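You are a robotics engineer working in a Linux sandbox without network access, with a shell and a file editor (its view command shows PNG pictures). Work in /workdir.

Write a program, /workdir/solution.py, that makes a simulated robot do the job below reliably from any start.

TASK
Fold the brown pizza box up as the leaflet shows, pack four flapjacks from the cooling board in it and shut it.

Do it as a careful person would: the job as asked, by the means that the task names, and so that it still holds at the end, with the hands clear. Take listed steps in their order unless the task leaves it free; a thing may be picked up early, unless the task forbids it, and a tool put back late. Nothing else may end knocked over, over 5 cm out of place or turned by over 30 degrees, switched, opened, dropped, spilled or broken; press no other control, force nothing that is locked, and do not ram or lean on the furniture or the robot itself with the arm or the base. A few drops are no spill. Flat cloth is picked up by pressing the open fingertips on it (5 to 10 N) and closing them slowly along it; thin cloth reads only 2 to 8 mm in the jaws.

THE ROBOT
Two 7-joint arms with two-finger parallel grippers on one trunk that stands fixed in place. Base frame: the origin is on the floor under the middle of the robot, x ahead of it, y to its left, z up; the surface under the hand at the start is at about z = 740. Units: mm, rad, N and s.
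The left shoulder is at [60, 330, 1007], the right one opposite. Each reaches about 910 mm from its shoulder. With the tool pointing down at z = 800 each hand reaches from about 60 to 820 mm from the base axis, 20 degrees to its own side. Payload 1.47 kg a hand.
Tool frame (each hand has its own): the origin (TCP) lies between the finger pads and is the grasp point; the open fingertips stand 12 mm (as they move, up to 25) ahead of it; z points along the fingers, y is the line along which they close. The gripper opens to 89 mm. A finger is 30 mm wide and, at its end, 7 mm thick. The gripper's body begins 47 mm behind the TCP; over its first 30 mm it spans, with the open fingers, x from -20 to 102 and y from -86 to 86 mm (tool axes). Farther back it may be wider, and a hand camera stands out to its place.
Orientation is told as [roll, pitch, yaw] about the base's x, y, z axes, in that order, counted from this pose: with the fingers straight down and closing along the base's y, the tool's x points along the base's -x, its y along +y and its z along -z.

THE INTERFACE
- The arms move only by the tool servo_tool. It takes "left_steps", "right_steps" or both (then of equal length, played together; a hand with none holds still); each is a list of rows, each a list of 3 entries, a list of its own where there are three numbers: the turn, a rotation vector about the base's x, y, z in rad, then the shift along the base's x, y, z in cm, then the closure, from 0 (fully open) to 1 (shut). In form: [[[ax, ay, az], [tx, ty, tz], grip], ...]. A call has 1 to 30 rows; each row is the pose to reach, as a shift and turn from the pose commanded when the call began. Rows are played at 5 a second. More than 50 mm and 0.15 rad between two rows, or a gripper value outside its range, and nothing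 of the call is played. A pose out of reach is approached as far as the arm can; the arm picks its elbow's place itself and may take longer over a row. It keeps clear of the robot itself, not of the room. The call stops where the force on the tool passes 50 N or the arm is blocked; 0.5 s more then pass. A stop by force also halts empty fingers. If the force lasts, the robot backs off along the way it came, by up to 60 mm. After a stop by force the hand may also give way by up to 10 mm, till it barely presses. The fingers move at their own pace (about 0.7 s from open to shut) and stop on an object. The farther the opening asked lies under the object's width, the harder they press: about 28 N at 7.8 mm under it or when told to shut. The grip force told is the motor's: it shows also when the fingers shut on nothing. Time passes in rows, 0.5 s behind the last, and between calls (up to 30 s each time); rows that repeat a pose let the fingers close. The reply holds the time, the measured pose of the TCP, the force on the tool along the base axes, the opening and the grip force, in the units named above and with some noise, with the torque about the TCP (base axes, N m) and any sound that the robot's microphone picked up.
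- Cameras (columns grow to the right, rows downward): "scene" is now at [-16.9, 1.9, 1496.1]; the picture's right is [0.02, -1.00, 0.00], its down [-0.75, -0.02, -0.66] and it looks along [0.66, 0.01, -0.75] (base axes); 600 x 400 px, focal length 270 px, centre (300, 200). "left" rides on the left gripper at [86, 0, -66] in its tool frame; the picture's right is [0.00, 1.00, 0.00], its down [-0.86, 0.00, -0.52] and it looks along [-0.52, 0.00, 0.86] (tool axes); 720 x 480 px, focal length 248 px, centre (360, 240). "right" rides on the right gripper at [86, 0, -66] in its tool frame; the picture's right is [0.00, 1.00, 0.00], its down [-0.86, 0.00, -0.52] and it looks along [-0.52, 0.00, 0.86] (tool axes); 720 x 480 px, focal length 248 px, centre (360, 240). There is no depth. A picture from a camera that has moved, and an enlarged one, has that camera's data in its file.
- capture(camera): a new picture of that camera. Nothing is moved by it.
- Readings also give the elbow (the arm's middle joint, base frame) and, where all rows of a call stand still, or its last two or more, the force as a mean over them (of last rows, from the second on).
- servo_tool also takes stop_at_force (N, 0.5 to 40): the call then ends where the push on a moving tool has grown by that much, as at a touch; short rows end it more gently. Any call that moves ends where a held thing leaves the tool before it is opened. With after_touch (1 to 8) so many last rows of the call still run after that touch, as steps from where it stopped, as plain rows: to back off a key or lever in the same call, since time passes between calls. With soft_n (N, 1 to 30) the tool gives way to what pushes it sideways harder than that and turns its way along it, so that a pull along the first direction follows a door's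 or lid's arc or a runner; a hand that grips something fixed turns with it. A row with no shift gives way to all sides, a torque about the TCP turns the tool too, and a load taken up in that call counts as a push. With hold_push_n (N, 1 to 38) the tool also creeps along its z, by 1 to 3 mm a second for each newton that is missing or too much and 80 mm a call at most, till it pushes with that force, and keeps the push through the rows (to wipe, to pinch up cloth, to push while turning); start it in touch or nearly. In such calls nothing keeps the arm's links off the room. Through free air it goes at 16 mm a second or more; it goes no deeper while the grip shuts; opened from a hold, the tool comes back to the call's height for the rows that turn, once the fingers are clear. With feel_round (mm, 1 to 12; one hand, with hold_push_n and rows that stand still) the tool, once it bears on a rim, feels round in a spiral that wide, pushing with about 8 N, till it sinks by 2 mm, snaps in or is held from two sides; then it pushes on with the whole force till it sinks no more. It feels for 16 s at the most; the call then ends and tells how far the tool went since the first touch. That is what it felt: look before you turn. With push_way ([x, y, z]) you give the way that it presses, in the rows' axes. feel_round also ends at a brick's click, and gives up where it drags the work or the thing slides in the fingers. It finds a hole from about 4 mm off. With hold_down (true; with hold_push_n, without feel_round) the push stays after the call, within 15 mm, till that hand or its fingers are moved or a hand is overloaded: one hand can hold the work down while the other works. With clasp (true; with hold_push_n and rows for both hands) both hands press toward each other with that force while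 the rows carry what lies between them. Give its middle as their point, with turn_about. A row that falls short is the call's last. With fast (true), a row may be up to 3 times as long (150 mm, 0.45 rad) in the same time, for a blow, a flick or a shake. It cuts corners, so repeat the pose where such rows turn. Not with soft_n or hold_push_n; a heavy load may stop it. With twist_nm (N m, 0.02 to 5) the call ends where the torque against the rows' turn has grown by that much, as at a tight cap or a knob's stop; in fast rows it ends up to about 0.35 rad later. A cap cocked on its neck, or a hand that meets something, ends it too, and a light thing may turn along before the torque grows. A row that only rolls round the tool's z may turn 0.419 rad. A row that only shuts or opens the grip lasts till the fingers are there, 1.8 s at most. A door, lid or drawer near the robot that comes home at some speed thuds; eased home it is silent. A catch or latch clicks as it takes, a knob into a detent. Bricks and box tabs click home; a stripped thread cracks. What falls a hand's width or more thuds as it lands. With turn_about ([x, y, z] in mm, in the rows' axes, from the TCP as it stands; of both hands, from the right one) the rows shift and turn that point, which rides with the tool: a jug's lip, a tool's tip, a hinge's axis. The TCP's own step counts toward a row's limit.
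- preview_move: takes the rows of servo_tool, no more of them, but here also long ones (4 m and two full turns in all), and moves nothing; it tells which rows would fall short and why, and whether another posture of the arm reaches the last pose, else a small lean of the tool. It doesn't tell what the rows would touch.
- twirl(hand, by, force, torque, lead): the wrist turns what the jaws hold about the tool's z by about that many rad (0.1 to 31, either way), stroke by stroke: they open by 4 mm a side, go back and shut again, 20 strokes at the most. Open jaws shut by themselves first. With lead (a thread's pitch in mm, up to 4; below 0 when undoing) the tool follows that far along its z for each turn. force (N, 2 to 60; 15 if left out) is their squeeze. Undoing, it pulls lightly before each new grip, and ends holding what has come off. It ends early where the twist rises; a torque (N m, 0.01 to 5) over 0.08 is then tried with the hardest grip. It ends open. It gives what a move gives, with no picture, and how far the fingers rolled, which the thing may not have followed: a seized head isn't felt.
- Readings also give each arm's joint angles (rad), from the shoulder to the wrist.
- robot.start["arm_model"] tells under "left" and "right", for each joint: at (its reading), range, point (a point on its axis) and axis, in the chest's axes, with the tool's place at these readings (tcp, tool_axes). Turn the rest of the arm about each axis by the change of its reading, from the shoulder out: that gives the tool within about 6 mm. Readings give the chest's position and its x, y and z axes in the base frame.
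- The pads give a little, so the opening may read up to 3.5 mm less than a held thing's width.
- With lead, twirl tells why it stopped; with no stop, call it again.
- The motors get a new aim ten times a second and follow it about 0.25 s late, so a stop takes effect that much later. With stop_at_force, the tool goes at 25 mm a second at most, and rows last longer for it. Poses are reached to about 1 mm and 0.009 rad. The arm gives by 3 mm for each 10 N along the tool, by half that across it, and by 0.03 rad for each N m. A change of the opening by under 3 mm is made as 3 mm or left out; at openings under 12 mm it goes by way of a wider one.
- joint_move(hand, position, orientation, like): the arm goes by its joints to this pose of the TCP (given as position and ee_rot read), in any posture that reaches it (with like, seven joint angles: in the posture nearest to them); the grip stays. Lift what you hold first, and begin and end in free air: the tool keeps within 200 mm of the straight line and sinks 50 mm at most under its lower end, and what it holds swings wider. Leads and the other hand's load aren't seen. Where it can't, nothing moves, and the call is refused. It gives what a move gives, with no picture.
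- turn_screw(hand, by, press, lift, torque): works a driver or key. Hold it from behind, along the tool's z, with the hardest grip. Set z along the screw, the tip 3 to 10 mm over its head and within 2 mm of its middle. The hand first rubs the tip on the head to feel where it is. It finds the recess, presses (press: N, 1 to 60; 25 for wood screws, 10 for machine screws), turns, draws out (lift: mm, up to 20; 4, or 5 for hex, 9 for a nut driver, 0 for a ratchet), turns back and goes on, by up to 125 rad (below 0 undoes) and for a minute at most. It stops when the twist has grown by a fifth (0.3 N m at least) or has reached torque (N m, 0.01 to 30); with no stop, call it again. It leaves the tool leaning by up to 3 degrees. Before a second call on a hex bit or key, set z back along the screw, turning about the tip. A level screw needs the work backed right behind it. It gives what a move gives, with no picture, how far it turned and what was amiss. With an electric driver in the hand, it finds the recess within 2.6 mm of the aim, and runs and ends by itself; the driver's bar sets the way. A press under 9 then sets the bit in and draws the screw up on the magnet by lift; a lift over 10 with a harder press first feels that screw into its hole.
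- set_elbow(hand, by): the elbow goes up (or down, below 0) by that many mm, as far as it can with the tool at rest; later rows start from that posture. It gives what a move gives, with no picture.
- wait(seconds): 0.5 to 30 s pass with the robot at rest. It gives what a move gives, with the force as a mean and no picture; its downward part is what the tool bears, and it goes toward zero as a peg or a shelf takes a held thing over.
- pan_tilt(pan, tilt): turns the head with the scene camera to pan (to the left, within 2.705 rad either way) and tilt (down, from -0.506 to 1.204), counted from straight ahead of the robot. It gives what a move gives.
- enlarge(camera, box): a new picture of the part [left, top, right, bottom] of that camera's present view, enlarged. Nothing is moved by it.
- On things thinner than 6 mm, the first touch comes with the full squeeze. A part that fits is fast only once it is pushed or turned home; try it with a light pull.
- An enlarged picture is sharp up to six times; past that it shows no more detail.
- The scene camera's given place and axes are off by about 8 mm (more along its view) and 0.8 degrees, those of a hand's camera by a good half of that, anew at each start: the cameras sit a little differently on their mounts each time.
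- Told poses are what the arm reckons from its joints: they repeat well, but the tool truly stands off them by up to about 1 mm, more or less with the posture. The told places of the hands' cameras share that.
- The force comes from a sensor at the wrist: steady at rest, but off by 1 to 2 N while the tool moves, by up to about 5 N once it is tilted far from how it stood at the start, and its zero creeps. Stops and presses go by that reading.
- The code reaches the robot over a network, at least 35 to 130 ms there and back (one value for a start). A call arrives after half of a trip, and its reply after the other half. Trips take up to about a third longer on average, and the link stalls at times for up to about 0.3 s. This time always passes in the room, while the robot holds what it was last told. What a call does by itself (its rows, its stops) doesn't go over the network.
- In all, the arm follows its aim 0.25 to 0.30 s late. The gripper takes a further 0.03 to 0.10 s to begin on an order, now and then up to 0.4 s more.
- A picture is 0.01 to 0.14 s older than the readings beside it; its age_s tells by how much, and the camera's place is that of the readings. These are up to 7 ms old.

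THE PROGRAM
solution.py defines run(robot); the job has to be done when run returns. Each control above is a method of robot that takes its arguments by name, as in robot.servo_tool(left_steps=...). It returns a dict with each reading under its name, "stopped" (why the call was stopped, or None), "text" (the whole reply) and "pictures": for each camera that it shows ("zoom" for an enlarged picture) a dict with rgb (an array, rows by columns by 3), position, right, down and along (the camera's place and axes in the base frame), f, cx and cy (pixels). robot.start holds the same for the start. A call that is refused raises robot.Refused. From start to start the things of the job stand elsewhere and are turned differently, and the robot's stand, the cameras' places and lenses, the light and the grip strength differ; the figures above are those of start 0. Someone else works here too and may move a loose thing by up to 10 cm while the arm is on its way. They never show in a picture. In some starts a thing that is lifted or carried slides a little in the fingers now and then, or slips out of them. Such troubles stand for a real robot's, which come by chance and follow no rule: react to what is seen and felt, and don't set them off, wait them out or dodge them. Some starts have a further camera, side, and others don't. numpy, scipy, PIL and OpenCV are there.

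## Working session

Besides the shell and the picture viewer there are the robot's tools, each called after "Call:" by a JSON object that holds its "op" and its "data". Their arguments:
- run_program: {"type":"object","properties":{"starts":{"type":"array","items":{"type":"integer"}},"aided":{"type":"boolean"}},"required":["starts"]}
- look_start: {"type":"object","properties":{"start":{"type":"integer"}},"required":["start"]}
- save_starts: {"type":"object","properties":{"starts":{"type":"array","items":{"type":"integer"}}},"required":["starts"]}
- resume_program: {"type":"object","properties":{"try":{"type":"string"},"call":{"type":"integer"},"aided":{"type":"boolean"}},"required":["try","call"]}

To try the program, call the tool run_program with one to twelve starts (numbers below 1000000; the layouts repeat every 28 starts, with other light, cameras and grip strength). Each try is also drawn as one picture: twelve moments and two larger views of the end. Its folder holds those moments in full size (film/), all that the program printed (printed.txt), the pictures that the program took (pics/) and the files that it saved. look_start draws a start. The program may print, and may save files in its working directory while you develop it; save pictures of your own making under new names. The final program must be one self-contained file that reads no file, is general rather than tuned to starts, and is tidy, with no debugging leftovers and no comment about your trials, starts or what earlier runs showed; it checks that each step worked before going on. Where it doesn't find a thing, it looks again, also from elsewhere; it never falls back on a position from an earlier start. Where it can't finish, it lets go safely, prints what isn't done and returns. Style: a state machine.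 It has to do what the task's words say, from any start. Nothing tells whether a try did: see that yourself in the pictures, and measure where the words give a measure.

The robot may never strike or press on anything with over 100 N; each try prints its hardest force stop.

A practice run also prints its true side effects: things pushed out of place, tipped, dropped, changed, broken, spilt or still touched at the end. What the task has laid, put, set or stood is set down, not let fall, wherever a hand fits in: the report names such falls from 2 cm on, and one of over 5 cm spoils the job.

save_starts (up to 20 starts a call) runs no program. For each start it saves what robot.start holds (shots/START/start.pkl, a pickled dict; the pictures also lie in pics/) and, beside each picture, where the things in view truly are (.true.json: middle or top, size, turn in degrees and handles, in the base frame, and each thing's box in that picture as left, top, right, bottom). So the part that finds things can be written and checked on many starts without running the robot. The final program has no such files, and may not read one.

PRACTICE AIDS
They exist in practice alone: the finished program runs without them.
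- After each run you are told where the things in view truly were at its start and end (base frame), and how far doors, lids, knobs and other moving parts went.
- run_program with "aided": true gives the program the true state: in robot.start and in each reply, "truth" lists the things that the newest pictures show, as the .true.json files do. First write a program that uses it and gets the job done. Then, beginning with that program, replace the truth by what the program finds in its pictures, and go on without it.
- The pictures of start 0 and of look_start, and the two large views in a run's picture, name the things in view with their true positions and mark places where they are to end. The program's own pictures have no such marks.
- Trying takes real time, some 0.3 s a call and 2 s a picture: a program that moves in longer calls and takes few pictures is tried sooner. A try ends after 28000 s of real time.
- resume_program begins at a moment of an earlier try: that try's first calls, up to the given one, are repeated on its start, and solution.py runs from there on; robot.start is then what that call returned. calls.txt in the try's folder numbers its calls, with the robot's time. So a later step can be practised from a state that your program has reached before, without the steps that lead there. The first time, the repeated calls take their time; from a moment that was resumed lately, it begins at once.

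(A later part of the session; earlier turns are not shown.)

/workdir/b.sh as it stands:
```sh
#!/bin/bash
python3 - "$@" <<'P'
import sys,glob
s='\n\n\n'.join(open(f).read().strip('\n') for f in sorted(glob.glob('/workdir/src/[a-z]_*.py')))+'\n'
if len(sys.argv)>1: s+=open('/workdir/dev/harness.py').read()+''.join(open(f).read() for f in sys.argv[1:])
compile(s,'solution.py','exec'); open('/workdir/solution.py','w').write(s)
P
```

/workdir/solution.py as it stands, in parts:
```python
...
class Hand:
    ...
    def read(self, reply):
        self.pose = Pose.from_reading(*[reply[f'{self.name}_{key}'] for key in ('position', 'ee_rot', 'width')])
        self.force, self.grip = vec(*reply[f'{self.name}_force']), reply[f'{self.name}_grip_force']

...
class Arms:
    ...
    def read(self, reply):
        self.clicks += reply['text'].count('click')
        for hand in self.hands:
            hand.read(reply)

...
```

```bash
cd /workdir && cat src/c_arms.py src/d_plans.py
```

```text
# ---------------------------------------------------------------- arms

OPEN = 88.8
FINGERS_DOWN = np.diag([-1.0, 1.0, -1.0])
NO_LEAN = np.zeros(3)
POSTURE = [-1.7, 1.2, 2.1, 2.1, -0.95, 1.9, 1.2]     # elbow out to the side, wrist in mid range


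def swing(lean):
    return from_rotvec(np.radians(np.cross(UP, lean)))


class Pose(namedtuple('Pose', 'tcp facing lean width')):
    """A hand's pose: `facing` is the heading of its camera side, `lean` the way and angle that its body leans."""

    @classmethod
    def from_reading(cls, position, euler, width):
        axes = Rotation.from_euler('xyz', euler).as_matrix() @ FINGERS_DOWN
        body = -axes[:, 2]
        lean = way(heading(body)) * math.degrees(math.acos(min(body[2], 1)))
        return cls(vec(*position), heading(swing(lean).T @ axes[:, 0]), lean, width)

    @property
    def axes(self):
        return swing(self.lean) @ about(UP, self.facing - 180) @ FINGERS_DOWN

    def tip(self, finger=None):
        """The point between the fingertips, or the end of the pad that lies in the direction `finger`."""
        axes = self.axes
        side = 0 if finger is None else np.sign(axes[:, 1] @ finger)
        length = np.interp(self.width, [0, 18, 44.8, 70, OPEN], [24.5, 25, 23.4, 18.7, 12.4])
        return self.tcp + axes @ vec(0, side * self.width / 2, length)

    def shifted(self, by):
        return self._replace(tcp=self.tcp + by)

    def opened(self, width):
        return self._replace(width=width)

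    def tip_at(self, point, finger=None):
        return self.shifted(point - self.tip(finger))

    def rows_to(self, goal, step, turn):
        """Evenly spaced poses up to the goal. The facing never passes behind, where the wrist has its stop."""
        swept = math.hypot(goal.facing - self.facing, np.linalg.norm(goal.lean - self.lean))
        count = max(1, math.ceil(max(np.linalg.norm(goal.tcp - self.tcp) / step, swept / turn) - 1e-6))
        return [Pose(*[a + (b - a) * k / count for a, b in zip(self[:3], goal[:3])], goal.width)
                for k in range(1, count + 1)]


class Hand:
    def __init__(self, arms, name, side):
        self.arms, self.name, self.side = arms, name, side
        self.camera = Camera(0.5, 4)
        self.shoulder = vec(60, 330 * side, 1007)
        self.parked = Pose(vec(370, 470 * side, 1050), 45 * side, NO_LEAN, OPEN)
        self.pose = self.aim = self.force = self.grip = None
        self.holding = self.loaded = False

    def read(self, reply):
        self.pose = Pose.from_reading(*[reply[f'{self.name}_{key}'] for key in ('position', 'ee_rot', 'width')])
        self.force, self.grip = vec(*reply[f'{self.name}_force']), reply[f'{self.name}_grip_force']

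    def take_stock(self):
        """Count further moves from where the hand is now."""
        self.aim = self.pose.opened(self.aim.width)

    def go(self, *poses, **options):
        return self.arms.go({self: poses}, **options)

    def overstretch(self, pose):
        """By how much the pose lies beyond the arm's reach."""
        tool = pose.axes[:, 2]
        wrist = pose.tcp - 246.8 * tool - self.shoulder
        along = wrist @ tool
        return math.hypot(along, np.linalg.norm(wrist - along * tool) - 76) - 640

    def within_reach(self, pose, finger=None):
        """The pose with as much more lean toward the shoulder as the arm needs to get its fingertips there."""
        home, tip = way(heading(self.shoulder - pose.tcp)), pose.tip(finger)
        for _ in range(45):
            if self.overstretch(pose) < 0:
                break
            pose = pose._replace(lean=pose.lean + home).tip_at(tip, finger)
        return pose

    def pointing(self, point, facing, lean=NO_LEAN, width=0.0, finger=None):
        """The pose with the fingertips, or the pad that lies in the direction `finger`, at this point."""
        return self.within_reach(Pose(np.zeros(3), wrap(facing), lean, width).tip_at(point, finger), finger)

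    def at(self, box, point, facing, toward=0, lean=0, width=0.0, finger=None):
        """The same with the point and all headings given in the box frame."""
        yaw = box['yaw']
        return self.pointing(box.world(point), facing + yaw, lean * way(toward + yaw), width,
                             None if finger is None else way(finger + yaw))

    def above(self, pose, height):
        """The pose raised until the fingertips are at least this high over the table."""
        return self.within_reach(pose.shifted(UP * max(0, TABLE + height - pose.tip()[2])))

    def via(self, pose, height):
        """A path to the pose that crosses at this height."""
        return [self.above(self.aim, height), self.above(pose, height), pose]

    def press(self, force, rows=6, shift=0.0):
        """Press down with this force and keep it up while the other hand works."""
        self.go(self.aim.shifted(shift), dwell=rows - 1, hold_push_n=force, hold_down=True, push_way=[0, 0, -1])

    def hold(self, force, pull=0.0):
        """Press down on what is just below, and ease the sideways push that comes with it."""
        for _ in range(3):
            self.press(force)
            if self.force[2] > 0.7 * force:
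                self.press(force, 4, 0.6 * (self.force * vec(1, 1, 0) + pull))
                self.holding = True
                return
        raise Trouble(f'the {self.name} hand finds nothing to hold down')

    def grip_gently(self, span):
        """Shut on something soft of about this width, a millimetre further each time, until it is just held."""
        for width in span - 2.8 - np.arange(4):
            self.go(self.aim.opened(width + 6.8), dwell=2)
            self.go(self.aim.opened(width), dwell=3)
            if self.grip > 2.5:
                self.loaded = True
                break
        return self.loaded

    def lift_off(self, height=45):
        width, self.holding = self.aim.width, False
        lifted = self.within_reach(self.aim._replace(tcp=self.pose.tcp + UP * height))
        self.go(lifted.opened(min(width + 6, OPEN) if width else 0), step=15, dwell=1, slack=20)
        self.take_stock()

    def let_go(self):
        """Set down or release whatever the hand has, wherever it is, and draw back along the fingers."""
        self.take_stock()
        carries, self.loaded = self.loaded, False
        if self.holding:
            self.lift_off()
        if carries:
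            self.go(self.aim.shifted(UP * (TABLE - self.aim.tip()[2])), step=2, stop_at_force=3)
        if carries or 3 < self.pose.width < 32:
            self.go(self.aim.opened(max(self.pose.width + 8, 32)), dwell=2)
        if self.aim.tip()[2] < TABLE + 110:
            self.draw_back(45)

    def draw_back(self, by):
        self.go(self.within_reach(self.aim.shifted(-by * self.aim.axes[:, 2])), step=20, slack=20)

    def park(self):
        self.go(self.above(self.aim, 150), self.parked, slack=60)
        self.take_posture()

    def take_posture(self):
        """Go by the joints to the parked pose, in the posture that leaves them most play."""
        self.aim = self.parked.opened(self.aim.width)
        euler = Rotation.from_matrix(self.aim.axes @ FINGERS_DOWN).as_euler('xyz')
        self.arms.read(self.arms.robot.joint_move(hand=self.name, position=self.aim.tcp.tolist(),
                                                  orientation=euler.tolist(), like=POSTURE))


class Arms:
    """Plays paths of poses on the robot and keeps the newest readings."""

    def __init__(self, robot):
        self.robot = robot
        self.left, self.right = self.hands = Hand(self, 'left', 1), Hand(self, 'right', -1)
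        self.clicks = 0
        self.read(robot.start)
        for hand in self.hands:
            hand.aim = hand.pose

    def read(self, reply):
        self.clicks += reply['text'].count('click')
        for hand in self.hands:
            hand.read(reply)

    def go(self, paths, step=45, turn=8, dwell=0, slack=8, **options):
        """Move the hands through their poses, `step` mm and `turn` degrees a row at most.

        A hand may end `slack` mm short of its pose. Returns whether the move ended at a touch (see stop_at_force).
        """
        rows = {hand: [row for a, b in zip([hand.aim, *poses], poses) for row in a.rows_to(b, step, turn)]
                for hand, poses in paths.items()}
        count = max(map(len, rows.values())) + dwell
        rows = {hand: path + path[-1:] * (count - len(path)) for hand, path in rows.items()}
        for first in range(0, count, 30):
            stopped = self.play({hand: path[first:first + 30] for hand, path in rows.items()}, slack, options)
            if not stopped:
                continue
            if 'stop_at_force' in options and 'changed by' in stopped:
                return True
            if 'held thing left' not in stopped:
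                raise Trouble(stopped.split(';')[0])
            if self.left.loaded:
                self.left.loaded = False
                raise Trouble('the flapjack has slipped out')
            first += int(re.search(r'row (\d+)', stopped)[1]) - 1
            return self.go({hand: path[first:] for hand, path in rows.items()}, step, turn, 0, slack, **options)
        return False

    def play(self, rows, slack, options):
        steps = {f'{hand.name}_steps': [[to_rotvec(pose.axes @ hand.aim.axes.T).tolist(),
                                         ((pose.tcp - hand.aim.tcp) / 10).tolist(),
                                         float(np.clip(1 - pose.width / OPEN, 0, 1))] for pose in path]
                 for hand, path in rows.items()}
        reply = self.robot.servo_tool(**steps, **options)
        self.read(reply)
        short = []
        for hand, path in rows.items():
            hand.aim = path[-1]
            if reply['stopped']:
                hand.take_stock()
            elif 'hold_push_n' in options:
                hand.aim = hand.aim._replace(tcp=hand.pose.tcp)
            elif f'{hand.name} hand out of reach' in reply['text']:
                if np.linalg.norm(hand.pose.tcp - hand.aim.tcp) > slack:
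                    short.append(hand.name)
                if np.linalg.norm(hand.pose.tcp - hand.aim.tcp) > 8:
                    hand.take_stock()
        if short:
            raise Trouble(f'the {short[0]} hand does not get there')
        return reply['stopped']
# ---------------------------------------------------------------- paths

WORK_YAW = 180
FINGER_ROOM = [(-150, 20, 0), (-150, 50, 0), (-137, 222, 0)]
PRESS_SPOTS = {'inner wall': (0, -160), 'flap': (0, 290), 'base': (0, -45), 'lid': (0, 225),
               **{f'{which} {name}': (sign * x, y) for which, sign in SIDES.items()
                  for name, x, y in (('side', 112, 0), ('wing', 97, 215),
                                     ('front ear', 106, -108), ('back ear', 106, 105))}}


def plan_route(room, box, left_most):
    """Places through which the box is slid to where it is worked on, clear of everything else.

    That place is as far to the left as there is room, and either well inside the table or so close to its edge
    that the near side and wing stick out over it.
    """
    work_x = max(room.edge + 165, 505) if room.edge < 390 else room.edge + 98
    xs = work_x + 10 * np.arange(-16, 20)
    xs = xs[(xs > room.edge + 70) & (xs < room.edge + 300)]
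    spots = np.array([(x, y) for x in xs for y in np.arange(-380, 50, 10)])
    shares = np.linspace(0, 1, 13)[:, None, None]
    outline = np.vstack([(piece + shares * (np.roll(piece, 1, 0) - piece)).reshape(-1, 3)
                         for piece in box.changed(x=0, y=0, yaw=0).pieces().values()])
    outline = np.unique(np.round(outline / 4) * vec(4, 4, 0), axis=0)
    fingers = FINGER_ROOM + [(x, outline[:, 1].min() - 12, 0) for x in (-15, 0, 15)]

    def crowding(points, yaw, wanted):
        clearance = room.clearance(spots[:, None] + (points @ about(UP, yaw).T)[:, :2]).min(1)
        return np.maximum(wanted - clearance, 0) ** 2

    turn = (WORK_YAW - box['yaw'] + 120) % 360 - 120
    yaws = box['yaw'] + turn * np.pad(np.linspace(0, 1, 2 + int(abs(turn) / 6)), 3, 'edge')
    hop = ((spots[:, None] - spots) ** 2).sum(2)
    hop = np.where(hop < 50 ** 2, hop / 50, 1e9)
    cost, parents = ((spots - vec(box['x'], box['y'])) ** 2).sum(1) / 10, []
    for yaw in yaws:
        total = cost[:, None] + hop
        parents.append(total.argmin(0))
        overhang = room.edge + 60 - (spots[:, 0] - 60 * sin(yaw))
        cost = total.min(0) + 3 * crowding(outline, yaw, 18) + np.maximum(overhang, 0) ** 2
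    cost += (spots[:, 0] - work_x) ** 2 + 4 * abs(spots[:, 1] - left_most)
    cost += 10 * crowding(np.vstack([outline, fingers]), WORK_YAW, 28)
    route, index = [], cost.argmin()
    for yaw, parent in zip(yaws[::-1], parents[::-1]):
        route.insert(0, box.changed(x=spots[index, 0], y=spots[index, 1], yaw=yaw))
        index = parent[index]
    return route


def press_spots(arms, room, stroke):
    """The best places on the flat panels for the left and the right hand to slide the box along, if there are any."""
    box, best = stroke[0], (-math.inf, None)
    if abs(stroke[-1]['yaw'] - box['yaw']) > 76:
        return None
    spots = [vec(*spot, 0) for name, spot in PRESS_SPOTS.items() if abs(box[name]) + abs(box[PANELS[name].parent]) < 4]
    tracks = [np.array([place.world(spot) for place in stroke]) for spot in spots]
    for left, right in itertools.permutations(range(len(spots)), 2):
        gap = tracks[left] - tracks[right]
        stretch = max(np.linalg.norm((tracks[k] - hand.shoulder)[:, :2], axis=1).max()
                      for k, hand in zip((left, right), arms.hands))
        inset = min(tracks[left][:, 0].min(), tracks[right][:, 0].min()) - room.edge
        if np.linalg.norm(gap[0]) > 210 and gap[:, 1].min() > 130 and inset > 25 and stretch < 770:
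            score = np.linalg.norm(gap[0]) + min(gap[:, 1].min(), 280) + min(inset, 60) - 2 * max(stretch - 680, 0)
            best = max(best, (score, (left, right)), key=lambda entry: entry[0])
    return best[1] and [spots[k] for k in best[1]]


class Crease:
    """Poses of a hand in the plane across a crease, u outward from it and z up. The outer pad does the work."""

    def __init__(self, hand, box, name, offset, facing):
        panel = PANELS[name]
        self.hand, self.facing, self.length = hand, facing + box['yaw'], panel.length
        self.origin = box.world((*(panel.crease[:2] + offset), 0))
        self.out = box.axes @ panel.out
        self.depth, self.on_table, self.resting = 0.0, True, hand.force

    def pose(self, u, z, lean=3, width=OPEN):
        return self.hand.pointing(self.origin + u * self.out + (z + self.depth) * UP,
                                  self.facing, lean * self.out, width, self.out)

    def arc(self, angle, radius, lean=3):
        return self.pose(radius * cos(angle), radius * sin(angle), lean)

    def on_face(self, angle, radius, width=OPEN):
        """The pad's end on the outer face of the panel when that stands at this angle."""
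        half = CARD / 2
        return self.pose(radius * cos(angle) + half * sin(angle), half + radius * sin(angle) - half * cos(angle),
                         width=width)

    def push(self):
        return (self.hand.force - self.resting) @ self.out

    def feel_table(self):
        """Touch the table beside the panel's edge and count heights from there; beyond its edge, go a little deeper."""
        self.depth = 0.0
        self.hand.go(*self.hand.via(self.pose(self.length + 8, 6), 70))
        self.on_table = self.hand.go(self.pose(self.length + 8, -3.5), step=2, stop_at_force=3)
        self.depth, self.resting = self.hand.pose.tip(self.out)[2] - TABLE, self.hand.force
        if self.depth > 3:
            raise Trouble('a finger lands on something beside the box')

    def lean_on_edge(self, force, dig):
        """Slide the pad against the panel's edge; returns the u at which it pushes with this force."""
        for more in range(3):
            self.feel_table()
            u, z = self.length - 0.8 * force - more, -dig - more
            self.hand.go(self.pose(self.length + 4, z), self.pose(u, z), self.pose(u, 2.2 - more), step=4, dwell=1)
            if self.push() > 0.3 * force:
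                return u - np.clip((force - self.push()) / 1.1, -3, 4)
        raise Trouble("the finger does not catch the panel's edge")

    def prise(self):
        """Lift the panel's edge by friction, so far that it stays clear of the table afterwards."""
        for _ in range(3):
            u = self.lean_on_edge(12.5, 0.5)
            self.hand.go(self.pose(u, 2), self.arc(11, u), self.arc(22, u), step=6, dwell=1)
            u += np.clip((self.push() - 10) / 1.3, 0, 4)
            self.hand.go(self.arc(33, u), self.arc(44, u), step=6, dwell=1)
            pad = self.hand.pose.tip(self.out) - self.origin
            lag = 40 - heading((pad @ self.out, pad[2] - CARD / 2))
            self.hand.go(self.arc(44 + np.clip(lag, 0, 12), u), step=6, dwell=2)
            if self.push() > 2:
                self.depth *= self.on_table
                return
        raise Trouble("the panel's edge slips off the finger")


def lid_point(back, lid, radius, off=0.0):
    """The (y, z) that lies this far along the lid and this far off its outer face, with its creases at these angles."""
    hinge = vec(76.5 + 48.1 * cos(back), CARD / 2 + 48.1 * sin(back))
    return hinge + radius * vec(cos(back + lid), sin(back + lid)) + off * vec(sin(back + lid), -cos(back + lid))


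def flap_point(lid, flap, radius, off=CARD / 2):
    """The same for the flap, with the back wall upright."""
    return lid_point(90, lid, 143.1) + lid_point(90, lid + flap, radius, off) - lid_point(90, 0, 0)


def free_spot(covered, span):
    """Where in the tray a flapjack held across this span, and the fingers beside it, have most room."""
    half = vec(span + 20, FLAPJACK[:2].sum() - span + 4) / 2
    spots = np.array([(x, y) for x in range(-44, 45, 2) for y in range(-44, 47, 2)
                      if abs(x) + half[0] < 75 and abs(y - 2) + half[1] < 68])
    overlap = 4 * (abs(spots[:, None] - covered) < half).all(2).sum(1)
    astray = np.hypot(abs(spots[:, 0]) - 9 - span / 2, abs(spots[:, 1] - 2) - 30)
    return spots[np.argmin(overlap + 12 * astray - np.sign(spots[:, 1]))]


class Grasp:
    """A way for a hand to take a flapjack: across which of its sides, and with how much lean about the closing axis."""

    def __init__(self, hand, jack, quarter):
        self.jack, self.facing = jack, wrap(jack['yaw'] + 90 * quarter)
        self.span = FLAPJACK[1 - quarter % 2]
        self.distance = math.dist((jack['x'], jack['y']), hand.shoulder[:2])
        self.lean = next((lean for lean in range(41) if hand.overstretch(self.over(jack, 40, lean)) < -4), math.inf)

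    def over(self, jack, height, lean=None):
        """The open hand with its lowest corner this high over the flapjack's underside."""
        lean = self.lean if lean is None else lean
        facing = self.facing + jack['yaw'] - self.jack['yaw']
        tip = jack.world((0, 0, height + 15 * sin(lean)))
        return Pose(tip, facing, -lean * way(facing), self.span + 16).tip_at(tip)

    def crowding(self, jacks):
        """From 0 to 1, how much other flapjacks are in the way of the open fingers."""
        middle, along, across = self.jack.world((0, 0, 0)), way(self.facing), way(self.facing + 90)
        corners = [middle + u * along + side * (self.span / 2 + v) * across
                   for u in (-15, 0, 15) for v in (8, 17) for side in (-1, 1)]
        gaps = [(abs(jack.local(corners)) - FLAPJACK / 2)[:, :2].max(1).min()
                for jack in jacks if jack.distance(self.jack) > 30]
        return np.clip(1 - min(gaps, default=5) / 5, 0, 1)

    def cost(self, jacks, failed):
        """Far flapjacks go first, while the tray has room for a leaning hand."""
        repeats = sum(other.jack.distance(self.jack) < 20 and other.jack['z'] == self.jack['z']
                      and other.span == self.span for other in failed)
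        return (self.lean + 0.6 * self.span + abs(self.facing - 70) / 40 - 0.5 * self.distance
                + 100 * self.crowding(jacks) + 60 * repeats + 400 * (abs(self.facing) > 130))
```

```bash
cd /workdir && ./b.sh && awk 'length>120' solution.py | wc -l; wc -l solution.py; grep -n "open(\|harness\|truth" solution.py; python3 -c "import ast;ast.parse(open('solution.py').read())"; rm -rf src_bak7; cp -r src src_bak7; md5sum solution.py
```

```text
0
1651 solution.py
5f798b8a45572ec2254f07128e34bb90  solution.py
```

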